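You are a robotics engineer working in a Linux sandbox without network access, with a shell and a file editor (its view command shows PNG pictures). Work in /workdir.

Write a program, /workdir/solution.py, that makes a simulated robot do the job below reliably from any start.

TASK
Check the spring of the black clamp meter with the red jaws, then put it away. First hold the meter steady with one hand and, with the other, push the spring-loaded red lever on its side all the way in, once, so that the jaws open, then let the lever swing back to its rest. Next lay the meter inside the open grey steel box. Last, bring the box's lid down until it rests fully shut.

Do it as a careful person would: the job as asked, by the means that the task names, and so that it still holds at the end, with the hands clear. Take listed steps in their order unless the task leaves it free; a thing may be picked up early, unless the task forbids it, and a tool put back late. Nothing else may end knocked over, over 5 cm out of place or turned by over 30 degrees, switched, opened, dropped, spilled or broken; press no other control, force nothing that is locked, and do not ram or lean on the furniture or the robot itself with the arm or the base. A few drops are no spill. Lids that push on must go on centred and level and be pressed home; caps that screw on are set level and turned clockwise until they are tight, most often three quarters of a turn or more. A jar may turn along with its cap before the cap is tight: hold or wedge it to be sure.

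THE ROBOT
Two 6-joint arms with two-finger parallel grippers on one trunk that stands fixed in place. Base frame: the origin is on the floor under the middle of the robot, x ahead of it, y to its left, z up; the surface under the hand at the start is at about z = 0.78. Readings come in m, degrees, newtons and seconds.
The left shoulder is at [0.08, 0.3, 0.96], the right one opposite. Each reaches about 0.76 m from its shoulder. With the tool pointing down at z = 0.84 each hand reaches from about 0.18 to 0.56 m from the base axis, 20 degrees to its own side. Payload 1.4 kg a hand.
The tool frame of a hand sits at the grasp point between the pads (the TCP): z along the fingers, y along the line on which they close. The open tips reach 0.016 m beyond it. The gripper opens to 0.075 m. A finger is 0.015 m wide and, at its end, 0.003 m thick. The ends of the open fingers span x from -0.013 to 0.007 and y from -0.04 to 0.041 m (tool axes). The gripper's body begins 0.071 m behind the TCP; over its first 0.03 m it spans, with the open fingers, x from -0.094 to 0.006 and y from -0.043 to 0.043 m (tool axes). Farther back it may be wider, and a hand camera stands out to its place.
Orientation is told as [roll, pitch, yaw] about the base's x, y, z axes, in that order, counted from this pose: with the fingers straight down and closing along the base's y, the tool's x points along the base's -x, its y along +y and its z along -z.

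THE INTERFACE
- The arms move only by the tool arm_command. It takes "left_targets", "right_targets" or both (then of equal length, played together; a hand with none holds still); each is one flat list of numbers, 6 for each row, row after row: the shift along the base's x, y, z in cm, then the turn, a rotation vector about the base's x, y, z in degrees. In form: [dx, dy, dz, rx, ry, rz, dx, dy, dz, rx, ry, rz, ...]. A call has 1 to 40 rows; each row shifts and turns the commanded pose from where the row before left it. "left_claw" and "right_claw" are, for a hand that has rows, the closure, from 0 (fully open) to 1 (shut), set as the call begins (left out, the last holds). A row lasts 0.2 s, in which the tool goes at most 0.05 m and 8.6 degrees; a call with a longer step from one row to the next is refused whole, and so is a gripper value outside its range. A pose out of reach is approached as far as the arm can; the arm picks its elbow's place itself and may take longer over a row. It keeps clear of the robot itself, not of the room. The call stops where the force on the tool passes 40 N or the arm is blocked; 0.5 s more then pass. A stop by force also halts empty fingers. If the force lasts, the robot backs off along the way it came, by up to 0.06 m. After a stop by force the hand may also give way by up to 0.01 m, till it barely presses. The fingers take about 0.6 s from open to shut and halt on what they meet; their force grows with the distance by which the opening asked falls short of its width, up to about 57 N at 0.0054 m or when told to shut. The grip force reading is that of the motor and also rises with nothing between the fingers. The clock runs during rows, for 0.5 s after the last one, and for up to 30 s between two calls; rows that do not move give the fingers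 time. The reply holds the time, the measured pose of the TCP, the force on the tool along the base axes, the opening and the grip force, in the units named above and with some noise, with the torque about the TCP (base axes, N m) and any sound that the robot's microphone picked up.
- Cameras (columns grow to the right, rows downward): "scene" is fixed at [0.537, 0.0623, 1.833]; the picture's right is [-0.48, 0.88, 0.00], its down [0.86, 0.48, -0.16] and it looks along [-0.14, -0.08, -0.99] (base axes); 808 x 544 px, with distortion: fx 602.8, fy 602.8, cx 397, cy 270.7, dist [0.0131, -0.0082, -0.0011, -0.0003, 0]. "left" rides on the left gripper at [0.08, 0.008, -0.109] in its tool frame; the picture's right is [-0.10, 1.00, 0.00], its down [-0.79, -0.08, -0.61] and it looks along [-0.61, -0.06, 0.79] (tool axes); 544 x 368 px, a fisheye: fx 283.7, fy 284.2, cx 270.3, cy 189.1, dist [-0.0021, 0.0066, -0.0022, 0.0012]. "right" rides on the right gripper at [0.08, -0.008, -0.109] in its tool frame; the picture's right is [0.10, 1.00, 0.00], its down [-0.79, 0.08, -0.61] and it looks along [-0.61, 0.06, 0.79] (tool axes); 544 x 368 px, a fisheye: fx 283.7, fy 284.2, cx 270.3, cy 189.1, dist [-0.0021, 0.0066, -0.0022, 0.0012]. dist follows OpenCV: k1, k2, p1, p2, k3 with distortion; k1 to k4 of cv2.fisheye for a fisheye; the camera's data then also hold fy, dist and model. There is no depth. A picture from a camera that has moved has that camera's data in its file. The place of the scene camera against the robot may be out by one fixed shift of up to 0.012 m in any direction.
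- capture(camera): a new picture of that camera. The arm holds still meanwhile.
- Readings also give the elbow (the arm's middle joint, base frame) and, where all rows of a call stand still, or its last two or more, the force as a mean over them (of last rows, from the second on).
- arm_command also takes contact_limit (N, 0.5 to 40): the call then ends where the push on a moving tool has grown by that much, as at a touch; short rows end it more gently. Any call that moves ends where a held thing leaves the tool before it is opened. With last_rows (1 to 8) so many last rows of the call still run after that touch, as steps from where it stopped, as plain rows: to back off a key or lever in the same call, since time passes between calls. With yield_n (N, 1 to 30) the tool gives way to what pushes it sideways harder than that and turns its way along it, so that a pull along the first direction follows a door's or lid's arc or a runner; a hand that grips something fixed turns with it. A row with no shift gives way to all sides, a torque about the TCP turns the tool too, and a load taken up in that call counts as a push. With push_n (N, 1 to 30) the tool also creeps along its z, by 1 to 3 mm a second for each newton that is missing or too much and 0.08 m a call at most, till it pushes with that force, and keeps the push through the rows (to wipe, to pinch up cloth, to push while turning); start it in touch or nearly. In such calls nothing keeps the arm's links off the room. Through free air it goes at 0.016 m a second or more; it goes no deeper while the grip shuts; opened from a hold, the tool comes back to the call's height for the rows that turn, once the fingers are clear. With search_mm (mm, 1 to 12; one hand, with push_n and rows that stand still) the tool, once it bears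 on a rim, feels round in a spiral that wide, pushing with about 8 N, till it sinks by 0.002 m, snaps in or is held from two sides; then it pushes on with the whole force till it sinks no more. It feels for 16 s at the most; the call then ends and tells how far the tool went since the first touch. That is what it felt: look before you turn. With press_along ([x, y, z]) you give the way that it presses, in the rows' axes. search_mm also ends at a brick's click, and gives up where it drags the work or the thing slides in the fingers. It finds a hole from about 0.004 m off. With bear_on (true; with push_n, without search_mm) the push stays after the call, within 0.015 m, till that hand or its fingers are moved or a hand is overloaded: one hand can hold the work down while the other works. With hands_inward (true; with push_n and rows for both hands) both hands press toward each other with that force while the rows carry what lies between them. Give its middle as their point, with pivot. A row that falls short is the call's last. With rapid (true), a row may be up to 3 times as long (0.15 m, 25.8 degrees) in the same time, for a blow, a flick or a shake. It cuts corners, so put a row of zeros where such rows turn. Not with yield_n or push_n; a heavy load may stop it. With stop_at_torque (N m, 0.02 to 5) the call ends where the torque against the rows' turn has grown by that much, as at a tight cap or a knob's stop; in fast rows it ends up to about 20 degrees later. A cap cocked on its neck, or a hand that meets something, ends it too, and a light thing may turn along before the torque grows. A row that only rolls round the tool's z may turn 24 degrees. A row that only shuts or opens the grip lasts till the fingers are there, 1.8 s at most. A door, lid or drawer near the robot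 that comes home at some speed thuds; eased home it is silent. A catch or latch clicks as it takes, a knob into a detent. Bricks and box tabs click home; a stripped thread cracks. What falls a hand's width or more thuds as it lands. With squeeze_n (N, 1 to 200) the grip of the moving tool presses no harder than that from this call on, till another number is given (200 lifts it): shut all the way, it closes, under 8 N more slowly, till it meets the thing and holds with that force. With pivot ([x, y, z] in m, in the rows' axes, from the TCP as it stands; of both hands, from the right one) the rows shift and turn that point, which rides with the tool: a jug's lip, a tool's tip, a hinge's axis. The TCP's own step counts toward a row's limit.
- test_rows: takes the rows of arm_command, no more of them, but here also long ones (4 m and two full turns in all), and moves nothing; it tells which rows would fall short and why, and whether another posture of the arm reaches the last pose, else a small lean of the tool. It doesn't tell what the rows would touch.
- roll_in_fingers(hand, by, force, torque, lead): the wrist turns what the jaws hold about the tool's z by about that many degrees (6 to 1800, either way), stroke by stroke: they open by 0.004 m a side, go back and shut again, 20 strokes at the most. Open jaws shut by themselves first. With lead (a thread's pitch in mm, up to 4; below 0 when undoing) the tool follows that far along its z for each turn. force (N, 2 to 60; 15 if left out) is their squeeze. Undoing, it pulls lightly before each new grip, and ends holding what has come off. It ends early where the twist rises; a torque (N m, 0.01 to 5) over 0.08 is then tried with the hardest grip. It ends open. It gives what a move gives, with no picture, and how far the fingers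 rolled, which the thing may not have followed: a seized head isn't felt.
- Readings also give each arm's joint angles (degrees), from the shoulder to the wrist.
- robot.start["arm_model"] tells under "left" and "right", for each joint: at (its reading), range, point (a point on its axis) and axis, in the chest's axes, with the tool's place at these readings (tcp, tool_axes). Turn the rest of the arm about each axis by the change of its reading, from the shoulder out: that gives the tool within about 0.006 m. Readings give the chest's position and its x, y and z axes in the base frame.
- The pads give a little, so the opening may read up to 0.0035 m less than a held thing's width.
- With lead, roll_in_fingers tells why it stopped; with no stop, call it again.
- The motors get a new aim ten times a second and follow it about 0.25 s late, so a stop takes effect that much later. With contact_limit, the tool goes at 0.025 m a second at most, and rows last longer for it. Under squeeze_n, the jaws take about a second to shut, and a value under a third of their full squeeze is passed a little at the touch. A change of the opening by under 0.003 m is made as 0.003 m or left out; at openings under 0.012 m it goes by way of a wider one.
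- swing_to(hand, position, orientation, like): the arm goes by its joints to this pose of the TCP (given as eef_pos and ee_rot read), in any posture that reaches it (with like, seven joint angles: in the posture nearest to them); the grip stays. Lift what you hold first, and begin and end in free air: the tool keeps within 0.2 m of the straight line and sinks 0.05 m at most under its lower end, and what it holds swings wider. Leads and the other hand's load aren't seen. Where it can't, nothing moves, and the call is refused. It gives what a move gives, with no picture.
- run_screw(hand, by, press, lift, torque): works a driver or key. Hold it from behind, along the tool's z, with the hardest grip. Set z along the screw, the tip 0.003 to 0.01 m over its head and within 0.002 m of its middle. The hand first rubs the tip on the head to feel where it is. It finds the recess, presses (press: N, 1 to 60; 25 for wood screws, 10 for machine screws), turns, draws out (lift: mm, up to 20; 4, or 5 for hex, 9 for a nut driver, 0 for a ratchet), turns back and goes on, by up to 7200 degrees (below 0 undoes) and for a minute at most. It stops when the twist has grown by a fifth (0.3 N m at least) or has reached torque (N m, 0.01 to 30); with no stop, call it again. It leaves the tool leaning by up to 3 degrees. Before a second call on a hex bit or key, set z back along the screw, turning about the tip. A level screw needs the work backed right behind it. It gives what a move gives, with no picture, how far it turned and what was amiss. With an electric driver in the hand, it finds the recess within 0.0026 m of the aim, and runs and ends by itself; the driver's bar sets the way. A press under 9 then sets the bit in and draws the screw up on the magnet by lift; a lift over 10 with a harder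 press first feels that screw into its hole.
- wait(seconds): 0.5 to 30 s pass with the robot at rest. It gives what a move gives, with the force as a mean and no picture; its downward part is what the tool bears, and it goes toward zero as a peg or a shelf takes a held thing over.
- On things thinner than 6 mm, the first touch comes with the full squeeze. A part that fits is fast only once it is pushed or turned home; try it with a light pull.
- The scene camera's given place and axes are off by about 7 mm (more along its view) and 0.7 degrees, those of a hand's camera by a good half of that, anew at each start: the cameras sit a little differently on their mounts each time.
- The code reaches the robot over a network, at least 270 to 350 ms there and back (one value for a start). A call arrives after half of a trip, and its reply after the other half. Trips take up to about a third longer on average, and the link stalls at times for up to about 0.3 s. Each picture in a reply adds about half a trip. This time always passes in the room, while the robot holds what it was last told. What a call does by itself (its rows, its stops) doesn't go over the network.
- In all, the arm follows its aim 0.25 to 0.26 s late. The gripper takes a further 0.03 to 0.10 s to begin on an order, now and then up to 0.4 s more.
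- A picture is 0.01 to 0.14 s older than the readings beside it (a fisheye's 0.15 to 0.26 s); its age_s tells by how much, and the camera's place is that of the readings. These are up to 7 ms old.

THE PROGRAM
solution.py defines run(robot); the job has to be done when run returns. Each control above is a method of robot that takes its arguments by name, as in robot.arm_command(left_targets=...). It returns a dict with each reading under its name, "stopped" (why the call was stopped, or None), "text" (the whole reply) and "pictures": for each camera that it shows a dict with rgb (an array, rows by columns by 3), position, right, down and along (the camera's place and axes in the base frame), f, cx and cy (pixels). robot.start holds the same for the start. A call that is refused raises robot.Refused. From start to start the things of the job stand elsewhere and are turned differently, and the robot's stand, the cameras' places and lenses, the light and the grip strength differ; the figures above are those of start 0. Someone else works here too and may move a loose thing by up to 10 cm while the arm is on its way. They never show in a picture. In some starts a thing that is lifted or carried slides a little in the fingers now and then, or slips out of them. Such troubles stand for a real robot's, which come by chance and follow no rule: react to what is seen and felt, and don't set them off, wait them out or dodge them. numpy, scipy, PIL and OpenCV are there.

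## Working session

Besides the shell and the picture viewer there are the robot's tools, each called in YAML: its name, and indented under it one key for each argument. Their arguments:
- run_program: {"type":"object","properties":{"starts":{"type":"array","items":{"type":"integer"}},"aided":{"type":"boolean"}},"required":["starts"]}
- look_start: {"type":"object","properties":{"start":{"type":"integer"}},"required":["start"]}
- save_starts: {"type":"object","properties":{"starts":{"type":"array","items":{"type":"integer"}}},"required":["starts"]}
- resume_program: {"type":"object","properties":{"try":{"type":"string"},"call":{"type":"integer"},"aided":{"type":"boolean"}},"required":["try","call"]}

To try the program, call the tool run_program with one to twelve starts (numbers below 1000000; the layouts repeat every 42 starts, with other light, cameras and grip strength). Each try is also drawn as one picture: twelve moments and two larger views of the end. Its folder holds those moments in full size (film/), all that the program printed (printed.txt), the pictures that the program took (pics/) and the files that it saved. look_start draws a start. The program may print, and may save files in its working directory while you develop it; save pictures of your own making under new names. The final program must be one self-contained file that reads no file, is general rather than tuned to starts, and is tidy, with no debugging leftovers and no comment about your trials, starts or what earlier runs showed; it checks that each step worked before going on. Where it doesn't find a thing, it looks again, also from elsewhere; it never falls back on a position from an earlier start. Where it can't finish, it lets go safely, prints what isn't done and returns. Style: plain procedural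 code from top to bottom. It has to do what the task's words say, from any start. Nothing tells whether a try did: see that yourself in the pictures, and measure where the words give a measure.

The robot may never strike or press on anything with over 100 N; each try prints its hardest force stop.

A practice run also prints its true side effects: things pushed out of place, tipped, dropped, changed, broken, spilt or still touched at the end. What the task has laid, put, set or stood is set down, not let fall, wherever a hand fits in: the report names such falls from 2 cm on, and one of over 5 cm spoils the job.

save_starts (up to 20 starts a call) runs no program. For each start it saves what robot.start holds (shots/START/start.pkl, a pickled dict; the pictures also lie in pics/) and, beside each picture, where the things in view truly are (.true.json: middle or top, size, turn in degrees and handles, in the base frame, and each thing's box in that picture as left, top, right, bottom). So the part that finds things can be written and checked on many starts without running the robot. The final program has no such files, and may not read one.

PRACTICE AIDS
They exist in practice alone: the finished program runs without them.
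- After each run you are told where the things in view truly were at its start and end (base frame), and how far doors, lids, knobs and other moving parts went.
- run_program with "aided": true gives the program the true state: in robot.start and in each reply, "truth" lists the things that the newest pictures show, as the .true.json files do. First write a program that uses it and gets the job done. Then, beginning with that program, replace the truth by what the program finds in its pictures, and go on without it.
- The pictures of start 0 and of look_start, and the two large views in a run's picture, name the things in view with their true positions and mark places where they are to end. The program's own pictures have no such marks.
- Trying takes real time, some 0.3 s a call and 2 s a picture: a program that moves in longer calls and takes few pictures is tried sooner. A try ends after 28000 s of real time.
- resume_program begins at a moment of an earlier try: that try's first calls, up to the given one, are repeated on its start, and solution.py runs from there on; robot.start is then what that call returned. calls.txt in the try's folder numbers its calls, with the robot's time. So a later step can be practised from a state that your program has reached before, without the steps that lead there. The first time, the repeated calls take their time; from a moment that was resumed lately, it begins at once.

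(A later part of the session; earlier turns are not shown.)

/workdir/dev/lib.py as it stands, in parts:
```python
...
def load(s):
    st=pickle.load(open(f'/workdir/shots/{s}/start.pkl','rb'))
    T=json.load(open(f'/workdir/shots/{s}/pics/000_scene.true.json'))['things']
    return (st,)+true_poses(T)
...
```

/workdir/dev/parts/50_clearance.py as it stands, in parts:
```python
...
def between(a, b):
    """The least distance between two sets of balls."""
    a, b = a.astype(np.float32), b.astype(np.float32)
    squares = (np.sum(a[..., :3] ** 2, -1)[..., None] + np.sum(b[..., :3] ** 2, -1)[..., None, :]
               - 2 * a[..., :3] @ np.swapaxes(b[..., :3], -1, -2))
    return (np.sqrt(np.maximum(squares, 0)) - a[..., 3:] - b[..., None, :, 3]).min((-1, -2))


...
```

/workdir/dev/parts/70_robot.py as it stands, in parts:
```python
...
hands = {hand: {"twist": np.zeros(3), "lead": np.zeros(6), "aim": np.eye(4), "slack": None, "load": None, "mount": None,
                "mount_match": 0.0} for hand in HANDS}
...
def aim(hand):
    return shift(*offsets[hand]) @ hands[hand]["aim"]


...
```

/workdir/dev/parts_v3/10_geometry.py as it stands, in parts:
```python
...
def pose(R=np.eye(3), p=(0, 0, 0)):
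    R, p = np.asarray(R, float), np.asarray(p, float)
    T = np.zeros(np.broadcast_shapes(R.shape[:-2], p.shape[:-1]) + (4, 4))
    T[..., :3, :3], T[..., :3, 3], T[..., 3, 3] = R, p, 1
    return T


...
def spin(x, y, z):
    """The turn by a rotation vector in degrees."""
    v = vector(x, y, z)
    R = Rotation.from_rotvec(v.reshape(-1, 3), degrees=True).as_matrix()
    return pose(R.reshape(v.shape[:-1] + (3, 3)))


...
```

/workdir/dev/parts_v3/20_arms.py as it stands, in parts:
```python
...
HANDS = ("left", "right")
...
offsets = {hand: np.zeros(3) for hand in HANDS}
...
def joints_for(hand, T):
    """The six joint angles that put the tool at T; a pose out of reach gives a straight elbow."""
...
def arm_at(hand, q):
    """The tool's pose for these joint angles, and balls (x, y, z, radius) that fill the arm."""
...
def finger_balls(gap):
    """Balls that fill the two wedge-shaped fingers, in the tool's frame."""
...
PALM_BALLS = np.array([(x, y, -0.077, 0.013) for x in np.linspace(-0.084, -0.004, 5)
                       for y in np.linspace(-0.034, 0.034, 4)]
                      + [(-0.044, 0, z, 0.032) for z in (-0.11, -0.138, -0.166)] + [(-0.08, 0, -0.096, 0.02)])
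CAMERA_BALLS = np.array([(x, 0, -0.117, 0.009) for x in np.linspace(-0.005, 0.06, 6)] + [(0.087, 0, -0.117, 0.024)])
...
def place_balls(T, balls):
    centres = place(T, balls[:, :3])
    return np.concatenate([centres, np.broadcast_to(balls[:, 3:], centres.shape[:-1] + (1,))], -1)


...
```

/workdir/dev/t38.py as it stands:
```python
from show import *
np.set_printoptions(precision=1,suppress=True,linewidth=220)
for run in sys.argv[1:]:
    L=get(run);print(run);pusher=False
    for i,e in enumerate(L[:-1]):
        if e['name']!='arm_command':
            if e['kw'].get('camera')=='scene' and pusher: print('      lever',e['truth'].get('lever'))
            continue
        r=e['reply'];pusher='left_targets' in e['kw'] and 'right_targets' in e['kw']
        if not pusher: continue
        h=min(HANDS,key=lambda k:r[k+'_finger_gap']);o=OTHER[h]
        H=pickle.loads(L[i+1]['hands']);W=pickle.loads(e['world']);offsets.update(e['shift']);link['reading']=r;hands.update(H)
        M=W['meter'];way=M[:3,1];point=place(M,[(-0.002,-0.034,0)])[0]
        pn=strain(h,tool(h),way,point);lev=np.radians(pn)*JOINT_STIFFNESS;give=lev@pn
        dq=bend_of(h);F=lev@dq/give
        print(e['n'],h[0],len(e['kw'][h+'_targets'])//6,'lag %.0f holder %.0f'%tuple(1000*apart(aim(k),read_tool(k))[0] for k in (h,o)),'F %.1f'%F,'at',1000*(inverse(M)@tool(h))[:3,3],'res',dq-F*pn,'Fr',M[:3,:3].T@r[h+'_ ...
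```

```bash
cd /workdir/dev; python t38.py 036_start28 036_start17 036_start31 036_start3 036_start24 2>&1 | cut -c1-190; cat t40.py; cat t11.py
```

```text
036_start28
75 r 1 lag 3 holder 68 F 0.5 at [  8.7 -67.4   3. ] res [ 0.2  0.3  0.  -0.3  0.3  0.2] Fr [-3.8 -5.3  0.6]  
76 r 1 lag 2 holder 68 F 0.7 at [ 12.6 -63.1   5. ] res [ 0.1  0.2 -0.1 -0.   0.1  0.1] Fr [-4.2 -3.1  0.4]  
77 r 1 lag 3 holder 68 F 0.5 at [ 12.6 -57.7   8. ] res [ 0.2  0.6 -0.4  0.5 -0.2  0.4] Fr [-4.4 -4.8  0.4]  
78 r 1 lag 5 holder 68 F 0.5 at [  8.9 -52.6   7.7] res [ 0.2  0.9 -0.3  0.3 -0.4  0.2] Fr [0.8 0.2 1.1]  
79 r 1 lag 8 holder 68 F 1.6 at [  7.5 -51.6   4.9] res [ 0.6  0.7  0.1  0.2 -0.1  0.2] Fr [-4.1 -8.   1.5]  
80 r 1 lag 11 holder 68 F 2.7 at [  7.5 -50.9   5.4] res [ 0.6  0.3  0.6 -0.3 -0.2  0. ] Fr [ 0.  -4.5  0.6]  
81 r 1 lag 14 holder 69 F 3.5 at [  6.5 -48.8   4.5] res [ 0.5 -0.1  0.9 -0.5 -0.4  0. ] Fr [ 0.4 -3.3  1.4]  
82 r 1 lag 18 holder 69 F 4.5 at [  5.7 -47.6   4.5] res [ 0.6 -0.2  0.8 -0.  -0.5  0.4] Fr [ 1.9 -3.2  0.6]  
83 r 1 lag 22 holder 71 F 5.4 at [  4.5 -45.9   4.5] res [ 0.4 -0.3  0.7  0.3 -0.6  0.2] Fr [ 4.3 -1.9  0.7]  
84 r 1 lag 27 holder 72 F 6.3 at [  3.5 -44.3   4.8] res [ 0.4 -0.2  0.2  0.8 -0.7 -0.2] Fr [ 0.3 -5.1 -0.4]  
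85 r 1 lag 31 holder 74 F 7.3 at [  2.9 -43.2   4.8] res [ 0.3 -0.  -0.2  1.4 -0.8 -0.4] Fr [ -6.2 -10.6   0.2]  
86 r 1 lag 36 holder 77 F 8.2 at [  2.5 -41.8   5.4] res [ 0.1 -0.  -0.3  1.5 -1.1 -0.5] Fr [ 0.7 -5.2 -2.3]  
87 r 9 lag 35 holder 77 F 7.8 at [  2.2 -40.2   5.7] res [-0.2 -0.8  1.1 -0.2 -1.7 -0.4] Fr [ 6.4  0.9 -2.8]  thud
      lever 19.1
91 r 9 lag 36 holder 77 F 8.1 at [  2.2 -39.8   5.7] res [-0.4 -0.5  0.6  0.4 -2.  -0.4] Fr [ 6.7  0.1 -2.7]  
      lever 19.2
95 r 13 lag 38 holder 77 F 8.4 at [  3.1 -40.4   5.6] res [-0.3 -0.7  0.8  0.2 -1.9 -0.2] Fr [ 5.8  0.2 -2.8]  
      lever 17.1
99 r 17 lag 36 holder 78 F 7.9 at [  2.7 -39.4   5.6] res [-0.5 -0.9  1.1 -0.1 -2.2 -0.5] Fr [ 4.7 -2.3 -2.8]  
      lever 19.2
103 r 7 lag 9 holder 69 F -2.3 at [  7.7 -62.6   2.9] res [-0.2 -0.3  0.3 -0.7  0.2 -0.2] Fr [ 2.3  3.3 -0.1]  
036_start17
101 r 1 lag 3 holder 71 F -0.2 at [ 13.5 -64.5   7.8] res [ 0.1  0.3 -0.1 -0.1  0.3  0.2] Fr [-3.8 -7.1  2.2]  
102 r 2 lag 4 holder 71 F -0.2 at [ 13.9 -59.6   6.4] res [ 0.2  0.5 -0.4  0.3  0.2  0.6] Fr [-2.5 -4.8  1.6]  
103 r 1 lag 4 holder 71 F -0.1 at [ 10.9 -54.8   6.2] res [ 0.2  0.3  0.2 -0.5  0.   0.4] Fr [-3.7 -7.3  1.8]  
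104 r 1 lag 3 holder 71 F 0.5 at [  9.  -52.4   4.4] res [ 0.3  0.2  0.2 -0.4  0.   0.3] Fr [-2.9 -8.7  2. ]  
105 r 1 lag 7 holder 71 F 1.6 at [  9.1 -52.1   4.8] res [ 0.4  0.2  0.2 -0.3 -0.   0. ] Fr [-1.1 -4.   1.1]  
106 r 1 lag 12 holder 72 F 2.8 at [  9.  -51.8   4.7] res [ 0.3 -0.1  0.6 -0.7 -0.2 -0.2] Fr [-2.  -6.8  0.9]  
107 r 1 lag 18 holder 75 F 3.8 at [  9.1 -50.8   4.3] res [ 0.2 -0.4  0.8 -0.8 -0.4 -0.4] Fr [-0.7 -6.2  0.8]  
108 r 1 lag 23 holder 77 F 4.8 at [  8.9 -50.2   4.5] res [ 0.3 -0.5  0.7 -0.4 -0.5 -0.2] Fr [-0.2 -6.6 -0.9]  
109 r 1 lag 29 holder 81 F 5.8 at [  8.3 -49.2   4.5] res [ 0.2 -0.7  0.6 -0.2 -0.9 -0.1] Fr [ -2.3 -10.   -3.9]  
110 r 1 lag 34 holder 84 F 6.9 at [  8.1 -48.7   4.8] res [ 0.1 -0.5  0.3  0.3 -1.3 -0.2] Fr [-1.5 -8.2 -2.4]  
111 r 1 lag 40 holder 89 F 8.0 at [  8.  -48.3   4.9] res [ 0.1 -0.4 -0.1  0.8 -1.7 -0.4] Fr [ -3.1 -11.3  -2.4]  
112 r 1 lag 45 holder 93 F 8.7 at [  7.3 -46.4   5. ] res [-0.1 -0.5  0.   0.9 -2.1 -0.4] Fr [ -2.8 -10.8  -3.4]  
113 r 12 lag 44 holder 92 F 8.4 at [  4.1 -39.5   5.5] res [-0.2 -0.9  0.5  0.4 -2.2 -0.2] Fr [ 4.   2.3 -2. ]  thud
      lever 20.6
117 r 11 lag 45 holder 92 F 8.5 at [  4.4 -38.6   5.6] res [-0.3 -1.8  1.9 -1.  -2.2  0. ] Fr [ 2.8  0.5 -2.5]  
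      lever 20.9
121 r 9 lag 8 holder 71 F -2.0 at [ 12.1 -62.4   3. ] res [-0.3 -1.   0.7 -0.6  0.2  0. ] Fr [ 1.2  4.1 -1. ]  
036_start31
51 r 2 lag 4 holder 72 F -0.0 at [ 15.7 -60.2   9.4] res [ 0.2  0.7 -0.4  0.2  0.4  0.3] Fr [-2.2 -4.7  0.9]  
52 r 2 lag 4 holder 72 F 0.0 at [ 12.  -55.4   7.6] res [ 0.2  0.6 -0.2 -0.   0.3  0.4] Fr [-2.6 -4.2  0.7]  
53 r 1 lag 4 holder 73 F 0.2 at [ 10.  -51.4   7.3] res [ 0.2  0.5  0.  -0.3  0.1  0.5] Fr [-0.9 -4.2  0.4]  
54 r 1 lag 7 holder 72 F 1.2 at [  9.8 -51.2   7.2] res [ 0.5  0.9 -0.3  0.2 -0.   0.4] Fr [-0.  -4.8  1.4]  
55 r 1 lag 11 holder 73 F 2.2 at [  9.9 -50.9   7.4] res [ 0.4  0.8 -0.2 -0.1 -0.4 -0. ] Fr [ 1.8 -2.3  0.9]  
56 r 1 lag 16 holder 75 F 3.1 at [  9.7 -50.7   7.3] res [ 0.4  0.7 -0.1 -0.2 -0.6 -0.2] Fr [ 1.4 -3.8  1.4]  
57 r 1 lag 21 holder 77 F 4.0 at [  9.6 -50.1   7.5] res [ 0.4  0.7 -0.1 -0.2 -0.9 -0.3] Fr [ 2.1 -3.3  0.6]  
58 r 1 lag 26 holder 79 F 5.0 at [ 10.  -49.9   7.5] res [ 0.4  0.7 -0.1 -0.1 -1.1 -0.4] Fr [-0.5 -5.8  1. ]  
59 r 1 lag 31 holder 82 F 5.9 at [  9.6 -49.2   7.3] res [ 0.4  0.6  0.  -0.3 -1.3 -0.4] Fr [ -2.7 -10.3   0.8]  
60 r 1 lag 36 holder 85 F 6.8 at [  9.1 -48.6   7.7] res [ 0.5  0.6 -0.1 -0.1 -1.4 -0.2] Fr [ 0.1 -9.7 -0.3]  
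61 r 1 lag 40 holder 88 F 7.3 at [  7.9 -46.4   8.3] res [ 0.4  0.3  0.4 -0.6 -1.4  0.2] Fr [ 1.7 -4.2 -0.8]  
62 r 1 lag 44 holder 89 F 8.1 at [  6.8 -44.9   7.6] res [ 0.4  0.4  0.3 -0.4 -1.5  0.4] Fr [-1.4 -8.9 -0.5]  
63 r 10 lag 42 holder 89 F 7.4 at [  5.  -41.8   7.6] res [ 0.1 -0.2  1.2 -1.5 -1.6  0.1] Fr [ -4.7 -16.7   0.3]  
      lever 18.4
67 r 11 lag 0 holder 0 F 0.0 at [  5.3 -44.4   7.4] res [0. 0. 0. 0. 0. 0.] Fr [ 0.3 -1.   0.9] STOP 
036_start3
51 r 2 lag 4 holder 72 F -0.0 at [ 15.7 -60.2   9.4] res [ 0.2  0.7 -0.4  0.2  0.4  0.3] Fr [-2.2 -4.7  0.9]  
52 r 2 lag 4 holder 72 F 0.0 at [ 12.  -55.4   7.6] res [ 0.2  0.6 -0.2 -0.   0.3  0.4] Fr [-2.6 -4.2  0.7]  
53 r 1 lag 4 holder 73 F 0.2 at [ 10.  -51.4   7.3] res [ 0.2  0.5  0.  -0.3  0.1  0.5] Fr [-0.9 -4.2  0.4]  
54 r 1 lag 7 holder 72 F 1.2 at [  9.8 -51.2   7.2] res [ 0.5  0.9 -0.3  0.2 -0.   0.4] Fr [-0.  -4.8  1.4]  
55 r 1 lag 11 holder 73 F 2.2 at [  9.9 -50.9   7.4] res [ 0.4  0.8 -0.2 -0.1 -0.4 -0. ] Fr [ 1.8 -2.3  0.9]  
56 r 1 lag 16 holder 75 F 3.1 at [  9.7 -50.7   7.3] res [ 0.4  0.7 -0.1 -0.2 -0.6 -0.2] Fr [ 1.4 -3.8  1.4]  
57 r 1 lag 21 holder 77 F 4.0 at [  9.6 -50.1   7.5] res [ 0.4  0.7 -0.1 -0.2 -0.9 -0.3] Fr [ 2.1 -3.3  0.6]  
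58 r 1 lag 26 holder 79 F 5.0 at [ 10.  -49.9   7.5] res [ 0.4  0.7 -0.1 -0.1 -1.1 -0.4] Fr [-0.5 -5.8  1. ]  
59 r 1 lag 31 holder 82 F 5.9 at [  9.6 -49.2   7.3] res [ 0.4  0.6  0.  -0.3 -1.3 -0.4] Fr [ -2.7 -10.3   0.8]  
60 r 1 lag 36 holder 85 F 6.8 at [  9.1 -48.6   7.7] res [ 0.5  0.6 -0.1 -0.1 -1.4 -0.2] Fr [ 0.1 -9.7 -0.3]  
61 r 1 lag 40 holder 88 F 7.3 at [  7.9 -46.4   8.3] res [ 0.4  0.3  0.4 -0.6 -1.4  0.2] Fr [ 1.7 -4.2 -0.8]  
62 r 1 lag 44 holder 89 F 8.1 at [  6.8 -44.9   7.6] res [ 0.4  0.4  0.3 -0.4 -1.5  0.4] Fr [-1.4 -8.9 -0.5]  
63 r 10 lag 42 holder 89 F 7.4 at [  5.  -41.8   7.6] res [ 0.1 -0.2  1.2 -1.5 -1.6  0.1] Fr [ -4.7 -16.7   0.3]  
      lever 18.4
67 r 11 lag 0 holder 0 F 0.0 at [  5.3 -44.4   7.4] res [0. 0. 0. 0. 0. 0.] Fr [ 0.3 -1.   0.9] STOP 
036_start24
48 r 1 lag 2 holder 63 F 0.3 at [  9.1 -67.1   4.8] res [-0.3  0.3 -0.2  0.3 -0.7 -0.4] Fr [ 3.7 -4.5  2.8]  
49 r 1 lag 1 holder 63 F 0.2 at [  5.3 -61.6   9.3] res [-0.3  0.1  0.  -0.  -0.5 -0.4] Fr [ 2.1 -2.3  1.2]  
50 r 1 lag 1 holder 63 F 0.2 at [  4.7 -56.9   7.4] res [-0.2  0.4 -0.5  0.8 -0.3 -0.2] Fr [ 3.8 -3.8  1.2]  
51 r 2 lag 2 holder 63 F 0.4 at [  2.1 -52.7   7.3] res [-0.1  0.2 -0.2  0.5 -0.  -0.2] Fr [ 4.7 -4.3  1.3]  
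52 r 1 lag 6 holder 63 F 1.3 at [  2.4 -51.8   7. ] res [-0.1  0.5 -0.3  0.2 -0.3 -0.4] Fr [ 3.6 -3.8  0.2]  
53 r 2 lag 12 holder 64 F 2.3 at [  2.6 -51.3   7.3] res [-0.   0.2  0.4 -0.9 -0.2 -0.4] Fr [ 0.2 -1.4  1. ]  
54 r 2 lag 16 holder 67 F 3.1 at [  1.8 -49.6   7.3] res [ 0.1 -0.   0.7 -1.3 -0.  -0.5] Fr [ 0.6 -3.1  2.4]  
55 r 1 lag 21 holder 69 F 4.1 at [  1.9 -49.3   7.3] res [ 0.1  0.2  0.4 -1.  -0.2 -0.7] Fr [ 1.3 -4.8  1.9]  
56 r 1 lag 27 holder 74 F 5.1 at [  2.  -49.1   7.4] res [ 0.2  0.3  0.2 -0.9 -0.2 -0.6] Fr [ 3.6 -7.   1.4]  
57 r 1 lag 32 holder 79 F 5.9 at [  0.9 -47.5   7.7] res [ 0.2  0.2  0.1 -0.8 -0.2 -0.5] Fr [ 0.1 -4.4 -0.5]  
58 r 1 lag 36 holder 81 F 6.6 at [  0.2 -45.7   7.6] res [ 0.3  0.3 -0.3 -0.3 -0.2 -0.3] Fr [ 2.8 -7.7  0.3]  
59 r 1 lag 38 holder 84 F 7.0 at [ -1.8 -42.5   7.9] res [ 0.2  0.2 -0.4  0.  -0.2 -0.1] Fr [ 3.4 -8.4 -1.7]  
60 r 1 lag 40 holder 84 F 7.3 at [ -3.4 -39.2   7.9] res [ 0.2  0.1 -0.2  0.  -0.1 -0.4] Fr [ 2.6 -8.3 -0.4]  
61 r 1 lag 43 holder 86 F 8.0 at [ -3.5 -37.4   8. ] res [ 0.1  0.3 -0.2  0.2  0.2 -0.4] Fr [ 1.4 -9.4 -0.4]  
62 r 8 lag 41 holder 88 F 7.6 at [ -3.8 -35.8   8.4] res [ 0.6 -0.1  1.1 -1.6  1.7 -0. ] Fr [-3.1 -2.1 -0.6]  thud
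      lever 23.3
66 r 11 lag 71 holder 107 F 13.6 at [ -3.3 -33.2   8.4] res [ 0.2  0.7  0.6 -0.7  1.3 -0.5] Fr [ -1.  -11.4   1.2]  
      lever 24.0
70 r 13 lag 3 holder 63 F -0.5 at [ 10.1 -68.4   2.4] res [ 0.3 -0.7  0.6 -1.   0.3  0.6] Fr [-2.6  3.5 -0.9]  
from t11 import *
np.set_printoptions(precision=0,suppress=True,linewidth=220)
def give(h,T,way,pt):
    pn=strain(h,T,way,pt);return 1000*(np.radians(pn)*JOINT_STIFFNESS)@pn
for s in map(int,sys.argv[1:]):
    st,M,B=load(s);world.update(meter=M,box=B,edge=edge_of(s))
    places,wary=bench_places();grips=grip_costs(places);C=check_costs(places,grips)+wary[:,None,None,None]/2
    print('start',s,'edge',world['edge'],'box',np.round(B[:2,3],2).tolist(),round(yaw_of(B)))
    best=C.reshape(len(places),2,-1).min(2);seen=[]
    for f in np.argsort(best.ravel()):
        i,k=divmod(f,2)
        if not np.isfinite(best[i,k]) or len(seen)>=9: break
        if any(kk==k and near(places[i],places[j],0.09,35) for j,kk in seen): continue
        seen.append((i,k));g,p=np.unravel_index(C[i,k].argmin(),C[i,k].shape);P=places[i];h=HANDS[k];o=OTHER[h]
        pt=place(P,[(-0.002,-0.034,0)])[0]
        print('  %.1f hold %s g%d p%d (%.2f %.2f %d)'%(best[i,k],h[0],g,p,P[0,3],P[1,3],yaw_of(P)),'qh',joints_for(h,P@GRIPS[g]),'qp',joints_for(o,P@PUSHES[p]),'give %.1f %.1f'%(give(h,P@GRIPS[g],-P[:3,1],pt),give(o,P@PUSHES[p],P[:3,1],pt)))
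from lib import *
import sys
def edge_of(s):
    st=load(s)[0];e=bench_edge(d_view(st,st['pictures']['scene'],'scene'))
    return 0.247+0.05*round((e-0.247)/0.05)
def edge_old(s):
    T=json.load(open(f'/workdir/shots/{s}/pics/000_left.true.json'))['things']+json.load(open(f'/workdir/shots/{s}/pics/000_right.true.json'))['things']+json.load(open(f'/workdir/shots/{s}/pics/000_scene.true.json'))['things']
    c=[t['centre'][0] for t in T if t['name']=='wooden bit case']
    return c[0]-0.48 if c else 0.33
if __name__=='__main__':
  for s in [int(a) for a in sys.argv[1:]] or STARTS:
    st,M,B=load(s)
    if M is None: print(s,'no meter');continue
    world.update(meter=M,box=B,edge=edge_of(s));checked=False;out=[];t=time.time()
    for n in range(7):
        step=next_step(checked)
        if step is None: out.append('NONE');break
        if step[0]=='check':
            checked=True;out.append('check %s g%d p%d'%(step[1][0],*step[2:]))
        else:
            world['meter']=P=step[4];boxed=in_box(P)
            if boxed: P=inverse(B)@P
            out.append('%s g%d~%d %s(%.2f %.2f %d %d)'%(step[1][0],step[2],step[3],'BOX' if boxed else '',P[0,3],P[1,3],yaw_of(P),tilt_of(P)))
            if boxed: break
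    print(s,'e%.2f M(%.2f %.2f %d) B(%.2f %.2f %d)'%(world['edge'],M[0,3],M[1,3],yaw_of(M),B[0,3],B[1,3],yaw_of(B)),' | '.join(out),'%.0fs'%(time.time()-t),flush=True)
```

```bash
cd /workdir/runs; grep -H -A2 "blocked" 0[23]*/trace.txt | cut -c1-210 | head -70; ls /workdir/dev
```

```text
022_start0/trace.txt:86 t149 l 3 stopped in row 3 (left hand): the arm was blocked; the commanded pose is now the measured one [ 433.2 -235.7  811.1] F [0.5 0.1 1.5] gap 0.0 stops so far: 1 stopped in row 3 (le
022_start0/trace.txt-87 cap left lever 0.2 lid 105.0 M (414 -271 796 y152) 1 B (568 152 780 y89) 0
022_start0/trace.txt-88 cap right lever 0.2 lid 105.0 M (414 -271 796 y152) 1 B (568 152 780 y89) 0
--
022_start17/trace.txt:85 t149 l 4 stopped in row 4 (left hand): the arm was blocked; the commanded pose is now the measured one [ 500.5 -194.2  799.9] F [ 1.4 -0.2 -0.1] gap 0.0 stops so far: 1 stopped in row 4
022_start17/trace.txt-86 cap left lever 0.1 lid 105.0 M (489 -243 796 y166) 1 B (576 144 780 y30) 0
022_start17/trace.txt-87 cap right lever 0.1 lid 105.0 M (489 -243 796 y166) 1 B (576 144 780 y30) 0
--
022_start28/trace.txt:93 t169 l 4 stopped in row 4 (left hand): the arm was blocked; the commanded pose is now the measured one [ 450.  -242.4  810.4] F [-0.6  0.8  0.5] gap 0.0 heard: thud stops so far: 1 stop
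022_start28/trace.txt-94 cap left lever -0.0 lid 105.0 M (443 -281 796 y166) 1 B (615 133 780 y109) 0
022_start28/trace.txt-95 cap right lever -0.0 lid 105.0 M (443 -281 796 y166) 1 B (615 133 780 y109) 0
--
022_start28/trace.txt:157 t269 l 4 stopped in row 4 (left hand): the arm was blocked; the commanded pose is now the measured one [ 444.6 -246.2  810.6] F [-0.5  3.3 -0.5] gap 0.0 stops so far: 2 stopped in row 
022_start28/trace.txt-158 cap left lever -0.0 lid 105.0 M (442 -286 796 y167) 1 B (615 133 780 y109) 0
022_start28/trace.txt-159 cap right lever -0.0 lid 105.0 M (442 -286 796 y167) 1 B (615 133 780 y109) 0
--
023_start0/trace.txt:132 t214 l 1 stopped in row 1 (left hand): the arm was blocked; the commanded pose is now the measured one [ 435.1 -215.2  810.2] F [-1.7  3.  -0.1] gap 0.0 stops so far: 1 stopped in row 1
023_start0/trace.txt-133 t216 l 5  [ 435.3 -188.9  810.7] F [ 5.6 -7.1 -1.2] gap 0.0 stops so far: 1
023_start0/trace.txt-134 t217 l 3  [ 440.7 -181.3  811.3] F [ 0.8 -1.8 -1.2] gap 0.0 stops so far: 1
--
023_start28/trace.txt:92 t159 l 1 stopped in row 1 (left hand): the arm was blocked; the commanded pose is now the measured one [ 446.7 -244.2  809.8] F [0.  0.1 0.2] gap 0.0 stops so far: 1 stopped in row 1 (l
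023_start28/trace.txt-93 t161 l 5  [ 445.7 -218.1  813.6] F [ 5.6 -7.4 -2.3] gap 0.0 stops so far: 1
023_start28/trace.txt-94 cap left lever -0.0 lid 105.0 M (443 -282 796 y166) 1 B (615 133 780 y109) 0
--
023_start28/trace.txt:178 t287 l 1 stopped in row 1 (left hand): the arm was blocked; the commanded pose is now the measured one [ 450.6 -218.4  810.3] F [-0.8  2.1 -0.1] gap 0.0 heard: thud stops so far: 2 sto
023_start28/trace.txt-179 t289 l 5  [ 445.1 -195.1  815.2] F [ 4.6 -5.6 -1.8] gap 0.0 stops so far: 2
023_start28/trace.txt-180 t290 l 2  [ 446.8 -188.2  813.3] F [ 3.  -2.7 -3.1] gap 0.0 stops so far: 2
--
023_start28/trace.txt:249 t385 l 1 stopped in row 1 (left hand): the arm was blocked; the commanded pose is now the measured one [ 450.2 -219.5  810.1] F [ 0.6 -0.3 -1.1] gap 0.0 stops so far: 3 stopped in row 
023_start28/trace.txt-250 t387 l 5  [ 443.2 -198.8  815.6] F [ 5.1 -7.8 -0.9] gap 0.0 stops so far: 3
023_start28/trace.txt-251 t388 l 2  [ 445.4 -192.2  814.5] F [-0.8  0.8 -1.6] gap 0.0 stops so far: 3
--
023_start7/trace.txt:93 t135 l 1 stopped in row 1 (left hand): the arm was blocked; the commanded pose is now the measured one [ 383.2 -222.   798. ] F [-0.2  0.2 -1.3] gap 0.0 stops so far: 1 stopped in row 1 
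023_start7/trace.txt-94 t137 l 5  [ 378.  -204.7  800.7] F [ 3.7 -5.6 -1.3] gap 0.0 stops so far: 1
023_start7/trace.txt-95 t138 l 3  [ 384.9 -196.2  802.5] F [ 2.9 -4.9 -1.5] gap 0.0 stops so far: 1
--
034_start28/trace.txt:86 t158 l 11 stopped in row 11 (left hand): the arm was blocked; the commanded pose is now the measured one [ 446.7 -243.9  810.1] F [-0.2  0.7 -0.2] gap 0.0 heard: thud stops so far: 1 st
034_start28/trace.txt-87 t160 l 5  [ 444.4 -219.   815.1] F [ 1.8 -4.3 -1.7] gap 0.0 stops so far: 1
034_start28/trace.txt-88 cap left lever -0.0 lid 105.0 M (442 -282 795 y166) 1 B (615 133 780 y109) 0
--
036_start31/trace.txt:67 t118 r 11 stopped in row 1 (left hand): the arm was blocked (arm near the other arm); the commanded pose is now the measured one [ 495.8 -139.2  794.2] F [-0.7 -0.8  0.9] gap 0.0 stops 
036_start31/trace.txt-68 t120 r 5  [ 482.4 -157.4  794.3] F [ 7.7  2.2 -2.9] gap 0.0 stops so far: 1
036_start31/trace.txt-69 cap right lever -0.0 lid 105.0 M (538 -108 796 y-60) 1 B (564 174 780 y-114) 0
am.py
ba.py
base.py
build.py
crop.py
debug.py
e1.py
e2.py
e3.py
e4.py
e5.py
e6.py
e7.py
ed.py
exp1.py
exp10.py
exp11.py
exp12.py
exp13.py
exp14.py
exp2.py
exp3.py
exp4.py
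exp5.py
exp6.py
exp7.py
exp8.py
exp9.py
expcommon.py
lev.py
lib.py
mont.py
parts
parts_v1
parts_v2
parts_v3
pics.py
pics2.py
show.py
summ.py
t1.py
t10.py
t11.py
t12.py
t13.py
t14.py
t15.py
t16.py
t17.py
t18.py
t19.py
t2.py
t20.py
t21.py
t22.py
t23.py
t24.py
t25.py
t26.py
t27.py
t28.py
t29.py
t3.py
t30.py
t31.py
t32.py
t33.py
t34.py
t35.py
t36.py
t37.py
t38.py
t39.py
t4.py
t40.py
t41.py
t42.py
t43.py
t44.py
t45.py
t5.py
t6.py
t7.py
t8.py
t9.py
tile.py
```

```bash
cd /workdir/dev; cat > t46.py <<'EOF'
from show import *
np.set_printoptions(precision=0,suppress=True,linewidth=220)
names=['upper','fore','wrist','palm','cam','fing']
def groups(h,A):
    q=joints_for(h,A);arm=arm_at(h,q)[1]
    return [arm[:5],arm[5:11],arm[11:],place_balls(A,PALM_BALLS),place_balls(A,CAMERA_BALLS),place_balls(A,finger_balls(0.03))]
for run in sorted(glob.glob('/workdir/runs/03[6-9]*')+glob.glob('/workdir/runs/0[4-9]*')):
    if not os.path.exists(run+'/log.pkl'): continue
    if len(sys.argv)>1 and not any(a in run for a in sys.argv[1:]): continue
    L=pickle.load(open(run+'/log.pkl','rb'));least=np.ones((6,6))*999
    def top(G): return ' '.join('%s-%s %d'%(names[i//6],names[i%6],G.ravel()[i]) for i in np.argsort(G.ravel())[:6])
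    for i,e in enumerate(L):
        if e['name']!='arm_command' or not('left_targets' in e['kw'] and 'right_targets' in e['kw']): continue
        hands.update(pickle.loads(e['hands']));offsets.update(e['shift']);A={h:aim(h) for h in HANDS}
        m=re.search(r"out of reach.*?row (\d+)|stopped in row (\d+)",e['reply']['text']);n=int(m[1] or m[2]) if m else 99
        for j in range(len(e['kw']['left_targets'])//6):
            for h in HANDS:
                row=np.reshape(e['kw'][h+'_targets'],(-1,6))[j];A[h]=pose((spin(*row[3:])@A[h])[:3,:3],A[h][:3,3]+row[:3]/100)
            a,b=groups('left',A['left']),groups('right',A['right'])
            G=1000*np.array([[between(x,y) for y in b] for x in a])
            if j+1==n: print('  TRIGGER',e['n'],n,top(G),re.findall(r'\(row.*?\)|blocked.*?;',e['reply']['text'])[:1]);break
            least=np.minimum(least,G)
    print(run[-11:],top(least))
EOF
python t46.py
```

```text
036_start17 fing-fing 15 palm-fing 18 wrist-cam 20 wrist-fing 27 wrist-palm 31 palm-palm 64
  TRIGGER 66 4 cam-fing -4 wrist-fing -3 cam-palm 0 fore-palm 5 wrist-palm 8 fore-fing 9 ['(row 4: the arm would meet the other arm; short by 0.008 m and 1.0 degrees)']
036_start24 cam-fing -34 cam-palm -17 wrist-fing 5 palm-fing 12 fore-palm 13 wrist-palm 15
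036_start28 fing-fing 16 palm-fing 28 wrist-palm 41 wrist-cam 45 wrist-fing 45 palm-palm 54
/036_start3 palm-cam -30 fing-cam -19 wrist-fore 4 cam-cam 11 fing-palm 14 fing-fing 21
  TRIGGER 63 1 wrist-cam -14 fore-cam 4 fing-fing 10 palm-fing 13 palm-cam 23 wrist-palm 24 ['(row 1: the arm would meet the other arm; short by 0.004 m and 1.0 degrees)']
  TRIGGER 67 1 wrist-cam -15 fore-cam 3 palm-fing 15 fing-fing 16 wrist-palm 22 palm-cam 24 ['blocked (arm near the other arm);']
036_start31 wrist-cam -8 fing-fing 6 fore-cam 8 palm-fing 16 palm-cam 24 wrist-palm 26
036_start38 upper-upper 999 upper-fore 999 upper-wrist 999 upper-palm 999 upper-cam 999 upper-fing 999
```

```bash
cd /workdir/runs; awk '/== carry right g15/{f=1} f{print; n++} n>48{exit}' 036_start38/trace.txt | cut -c1-200
```

```text
== carry right g15 roll0 to (428 225 795 y60) from (472 -295 795 y75)
29 t72 r 28  [ 464.6 -355.1  863.9] F [-7.1  2.8  0. ] gap 74.9 
30 cap right lever -0.0 lid 105.0 M (471 -306 795 y74) 0 B (530 -2 780 y-179) 0
  adopt right offset [-1.3 13.6 -1.3] twist [-3.4  0.4  0.3] mount 0.94
  fit 30 meter 0.96/212 a-0.0 mv52 n1
31 t75 r 5  [ 459.  -354.5  838. ] F [-0.9  0.7  2.5] gap 74.9 
32 cap right lever -0.0 lid 105.0 M (471 -306 795 y74) 0 B (530 -2 780 y-179) 0
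  adopt right offset [-1.  15.1 -1.4] twist [-3.5  0.2  0.2] mount 0.94
  fit 32 meter 0.91/187 a-0.0 mv32 n1
33 t78 r 8  [ 460.9 -356.3  804. ] F [0.4 0.4 1.8] gap 74.9 
34 cap right lever -0.0 lid 105.0 M (471 -306 795 y74) 0 B (530 -2 780 y-179) 0
  adopt right offset [-0.9 16.1 -1.8] twist [-3.8  0.3  0.2] mount 0.94
  fit 34 meter 0.82/122 a-0.0 mv18 n1
35 t80 r 1  [ 460.7 -355.5  802.7] F [ 0.7 -0.2  2.4] gap 59.7 
36 cap right lever -0.0 lid 105.0 M (471 -306 795 y74) 0 B (530 -2 780 y-179) 0
  fit 36 meter 0.79/99 a-0.0 mv10 n1
  load [-47.3  -0.4   5.7] tilt 0.1
37 t82 r 4  [ 454.9 -355.9  814.7] F [ 0.2  0.  -5.9] gap 59.7 
38 t84 r 3  [ 459.1 -356.9  824.3] F [ 3.8 -1.2 -6.4] gap 59.7 
39 cap right lever -0.0 lid 105.0 M (469 -307 815 y74) 1 B (530 -2 780 y-179) 0
  fit 39 meter 0.80/101 a-0.0 mv10 n1
  load [-47.4  -0.4   5.8] tilt 0.3
40 t93 r 40  [317.1  31.4 975.2] F [ 4.7  5.5 -1.2] gap 59.7 
41 t98 r 20  [401.1 171.5 832.7] F [-6.4 -8.1 -1.6] gap 59.7 
42 t99 r 3  [407.7 172.1 831.7] F [-0.2  1.5  0.1] gap 59.7 
43 t101 r 3  [409.1 174.9 829. ] F [-5.4 -8.8  0. ] gap 59.7 
44 t102 r 3  [409.6 173.4 829.7] F [1.1 3.1 1.1] gap 59.7 
45 cap right lever -0.0 lid 105.0 M (436 201 802 y59) 12 B (530 -2 780 y-179) 0
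  fit 45 meter 0.83/62 a-0.0 mv1 n1
  load [-46.9  -0.1   8.4] tilt 8.4
46 t104 r 4  [406.  168.6 821. ] F [3.9 6.7 1. ] gap 59.7 
47 t106 r 8  [410.  174.7 816. ] F [-1.2 -0.9  6. ] gap 59.7 
48 t108 r 3  [408.6 172.4 818.8] F [-0.1  1.7 -0.4] gap 59.7 
49 t116 r 37  [ 430.5 -350.9  814.3] F [-6.3  4.3  0.8] gap 59.7 
50 t118 r 5  [ 457.4 -359.5  820.2] F [ 4.9 -1.2 -4.7] gap 59.7 
51 t120 r 3  [ 459.9 -355.2  826.7] F [ 0.2 -1.3 -5.2] gap 59.7 
52 cap right lever -0.0 lid 105.0 M (471 -306 811 y74) 3 B (530 -2 780 y-179) 0
  fit 52 meter 0.71/48 a0.0 mv0 n1
  load [-47.5  -0.    9.5] tilt 2.2
53 t122 r 3  [ 460.7 -357.3  820.4] F [-0.3  0.2 -1.2] gap 59.7 
54 t124 r 8  [ 461.3 -354.9  807.1] F [-0.2 -0.7  3. ] gap 59.7 
55 t125 r 1  [ 462.8 -353.7  805.7] F [-2.5  0.6  0.8] gap 74.9 
56 t127 r 8  [ 465.6 -353.   864.5] F [ 0.7  0.3 -2.4] gap 74.9 
  !! next_move the meter met something on its way down
57 t134 r 27  [ 238.7 -553.3  950.1] F [ 3.8 -2.7  1.6] gap 74.9 
58 cap scene lever -0.0 lid 105.0 M (474 -304 795 y73) 0 B (530 -2 780 y-179) 0
  fit 58 box 0.87/232 a105.0 mv83 n1
  survey missing [] edge 0.348 (473 -293 795 y75) (524 12 780 y-178)
59 cap scene lever -0.0 lid 105.0 M (474 -304 795 y73) 0 B (530 -2 780 y-179) 0
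```

```bash
cd /workdir/runs; awk '/== lid/{f=1} f{print; n++} n>58{exit}' 036_start31/trace.txt | cut -c1-200; cat ../dev/pics.py
```

```text
== lid ('right', 10, 12)
119 t229 r 34  [611.4 -47.9 946.1] F [ 0.4 -0.2 -0.8] gap 75.0 stops so far: 1
120 cap right lever -0.0 lid 105.0 M (564 174 799 y55) 0 B (564 174 780 y-114) 0
  adopt right offset [  1.9 -10.    9.8] twist [-6.3 -0.5  0.3] mount 0.86
  fit 120 box 0.90/93 a105.0 mv83 n1
121 t231 r 3  [617.8 -32.8 939.4] F [ 0.8  0.2 -2.2] gap 75.0 stops so far: 1
122 t233 r 2  [616.9 -33.4 946.8] F [10.2  1.  -2.8] gap 75.0 stops so far: 1
123 cap right lever -0.0 lid 105.0 M (564 174 799 y55) 0 B (564 174 780 y-114) 0
  adopt right offset [  7.  -10.2   9.7] twist [-10.7  -0.3  -0.5] mount 0.86
  fit 123 box 0.88/95 a105.0 mv83 n1
124 t235 r 3  [612.5 -34.4 945.3] F [ 7.   1.6 -2.5] gap 75.0 stops so far: 1
125 t238 r 13  [638.5  21.7 952.7] F [-5.4 -2.7  0.9] gap 75.0 stops so far: 1
126 t243 r 19  [486.6  87.9 864.8] F [-2.5 -3.7  4.5] gap 75.0 stops so far: 1
127 t247 r 15  [469.3  45.8 864.5] F [ 5.6  6.8 -6.1] gap 75.0 stops so far: 1
128 cap right lever -0.0 lid 4.3 M (546 152 799 y61) 0 B (544 152 780 y-109) 0
  fit 128 box 0.83/145 a6.7 mv86 n3
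  lidangle 6.7 true 4.3
129 t250 r 9  [454.9  22.5 863.5] F [ 1.8  2.5 -4.7] gap 75.0 stops so far: 1
130 cap right lever -0.0 lid 2.7 M (537 142 799 y62) 0 B (536 142 780 y-107) 0
  fit 130 box 0.75/140 a4.4 mv77 n3
  lidangle 4.4 true 2.7
  !! next_move the lid is not shut
131 t254 r 9  [442.7  -7.7 970.7] F [ 2.4  2.1 -2.9] gap 75.0 heard: click stops so far: 1
132 t263 r 40  [ 239.6 -552.4  942.1] F [-2.   2.2 -1.5] gap 75.0 stops so far: 1
133 cap scene lever -0.0 lid -0.0 M (537 142 799 y62) 0 B (536 142 780 y-107) 0
  fit 133 box 0.67/158 a0.0 mv53 n8
  survey missing [] edge 0.460 (573 163 799 y55) (542 132 780 y-107)
"""pics.py RUN n[:x0,y0,x1,y1] ... raw captures, brightened"""
from show import *
L={e['n']:e for e in get(sys.argv[1])};ims=[]
for a in sys.argv[2:]:
    n,_,c=a.partition(':');e=L[int(n)]
    im=e['reply']['pictures'][e['kw']['camera']]['rgb'][:,:,::-1].copy()
    if c: x0,y0,x1,y1=map(int,c.split(','));im=im[y0:y1,x0:x1]
    im=cv2.resize(np.uint8(255*(im/255.)**0.6),(544,368),interpolation=cv2.INTER_CUBIC)
    cv2.putText(im,'%s lever %s lid %s'%(n,e['truth'].get('lever'),e['truth'].get('lid')),(5,360),0,0.6,(255,255,0),1,cv2.LINE_AA);ims.append(im)
sheet(ims,min(3,len(ims)))
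```

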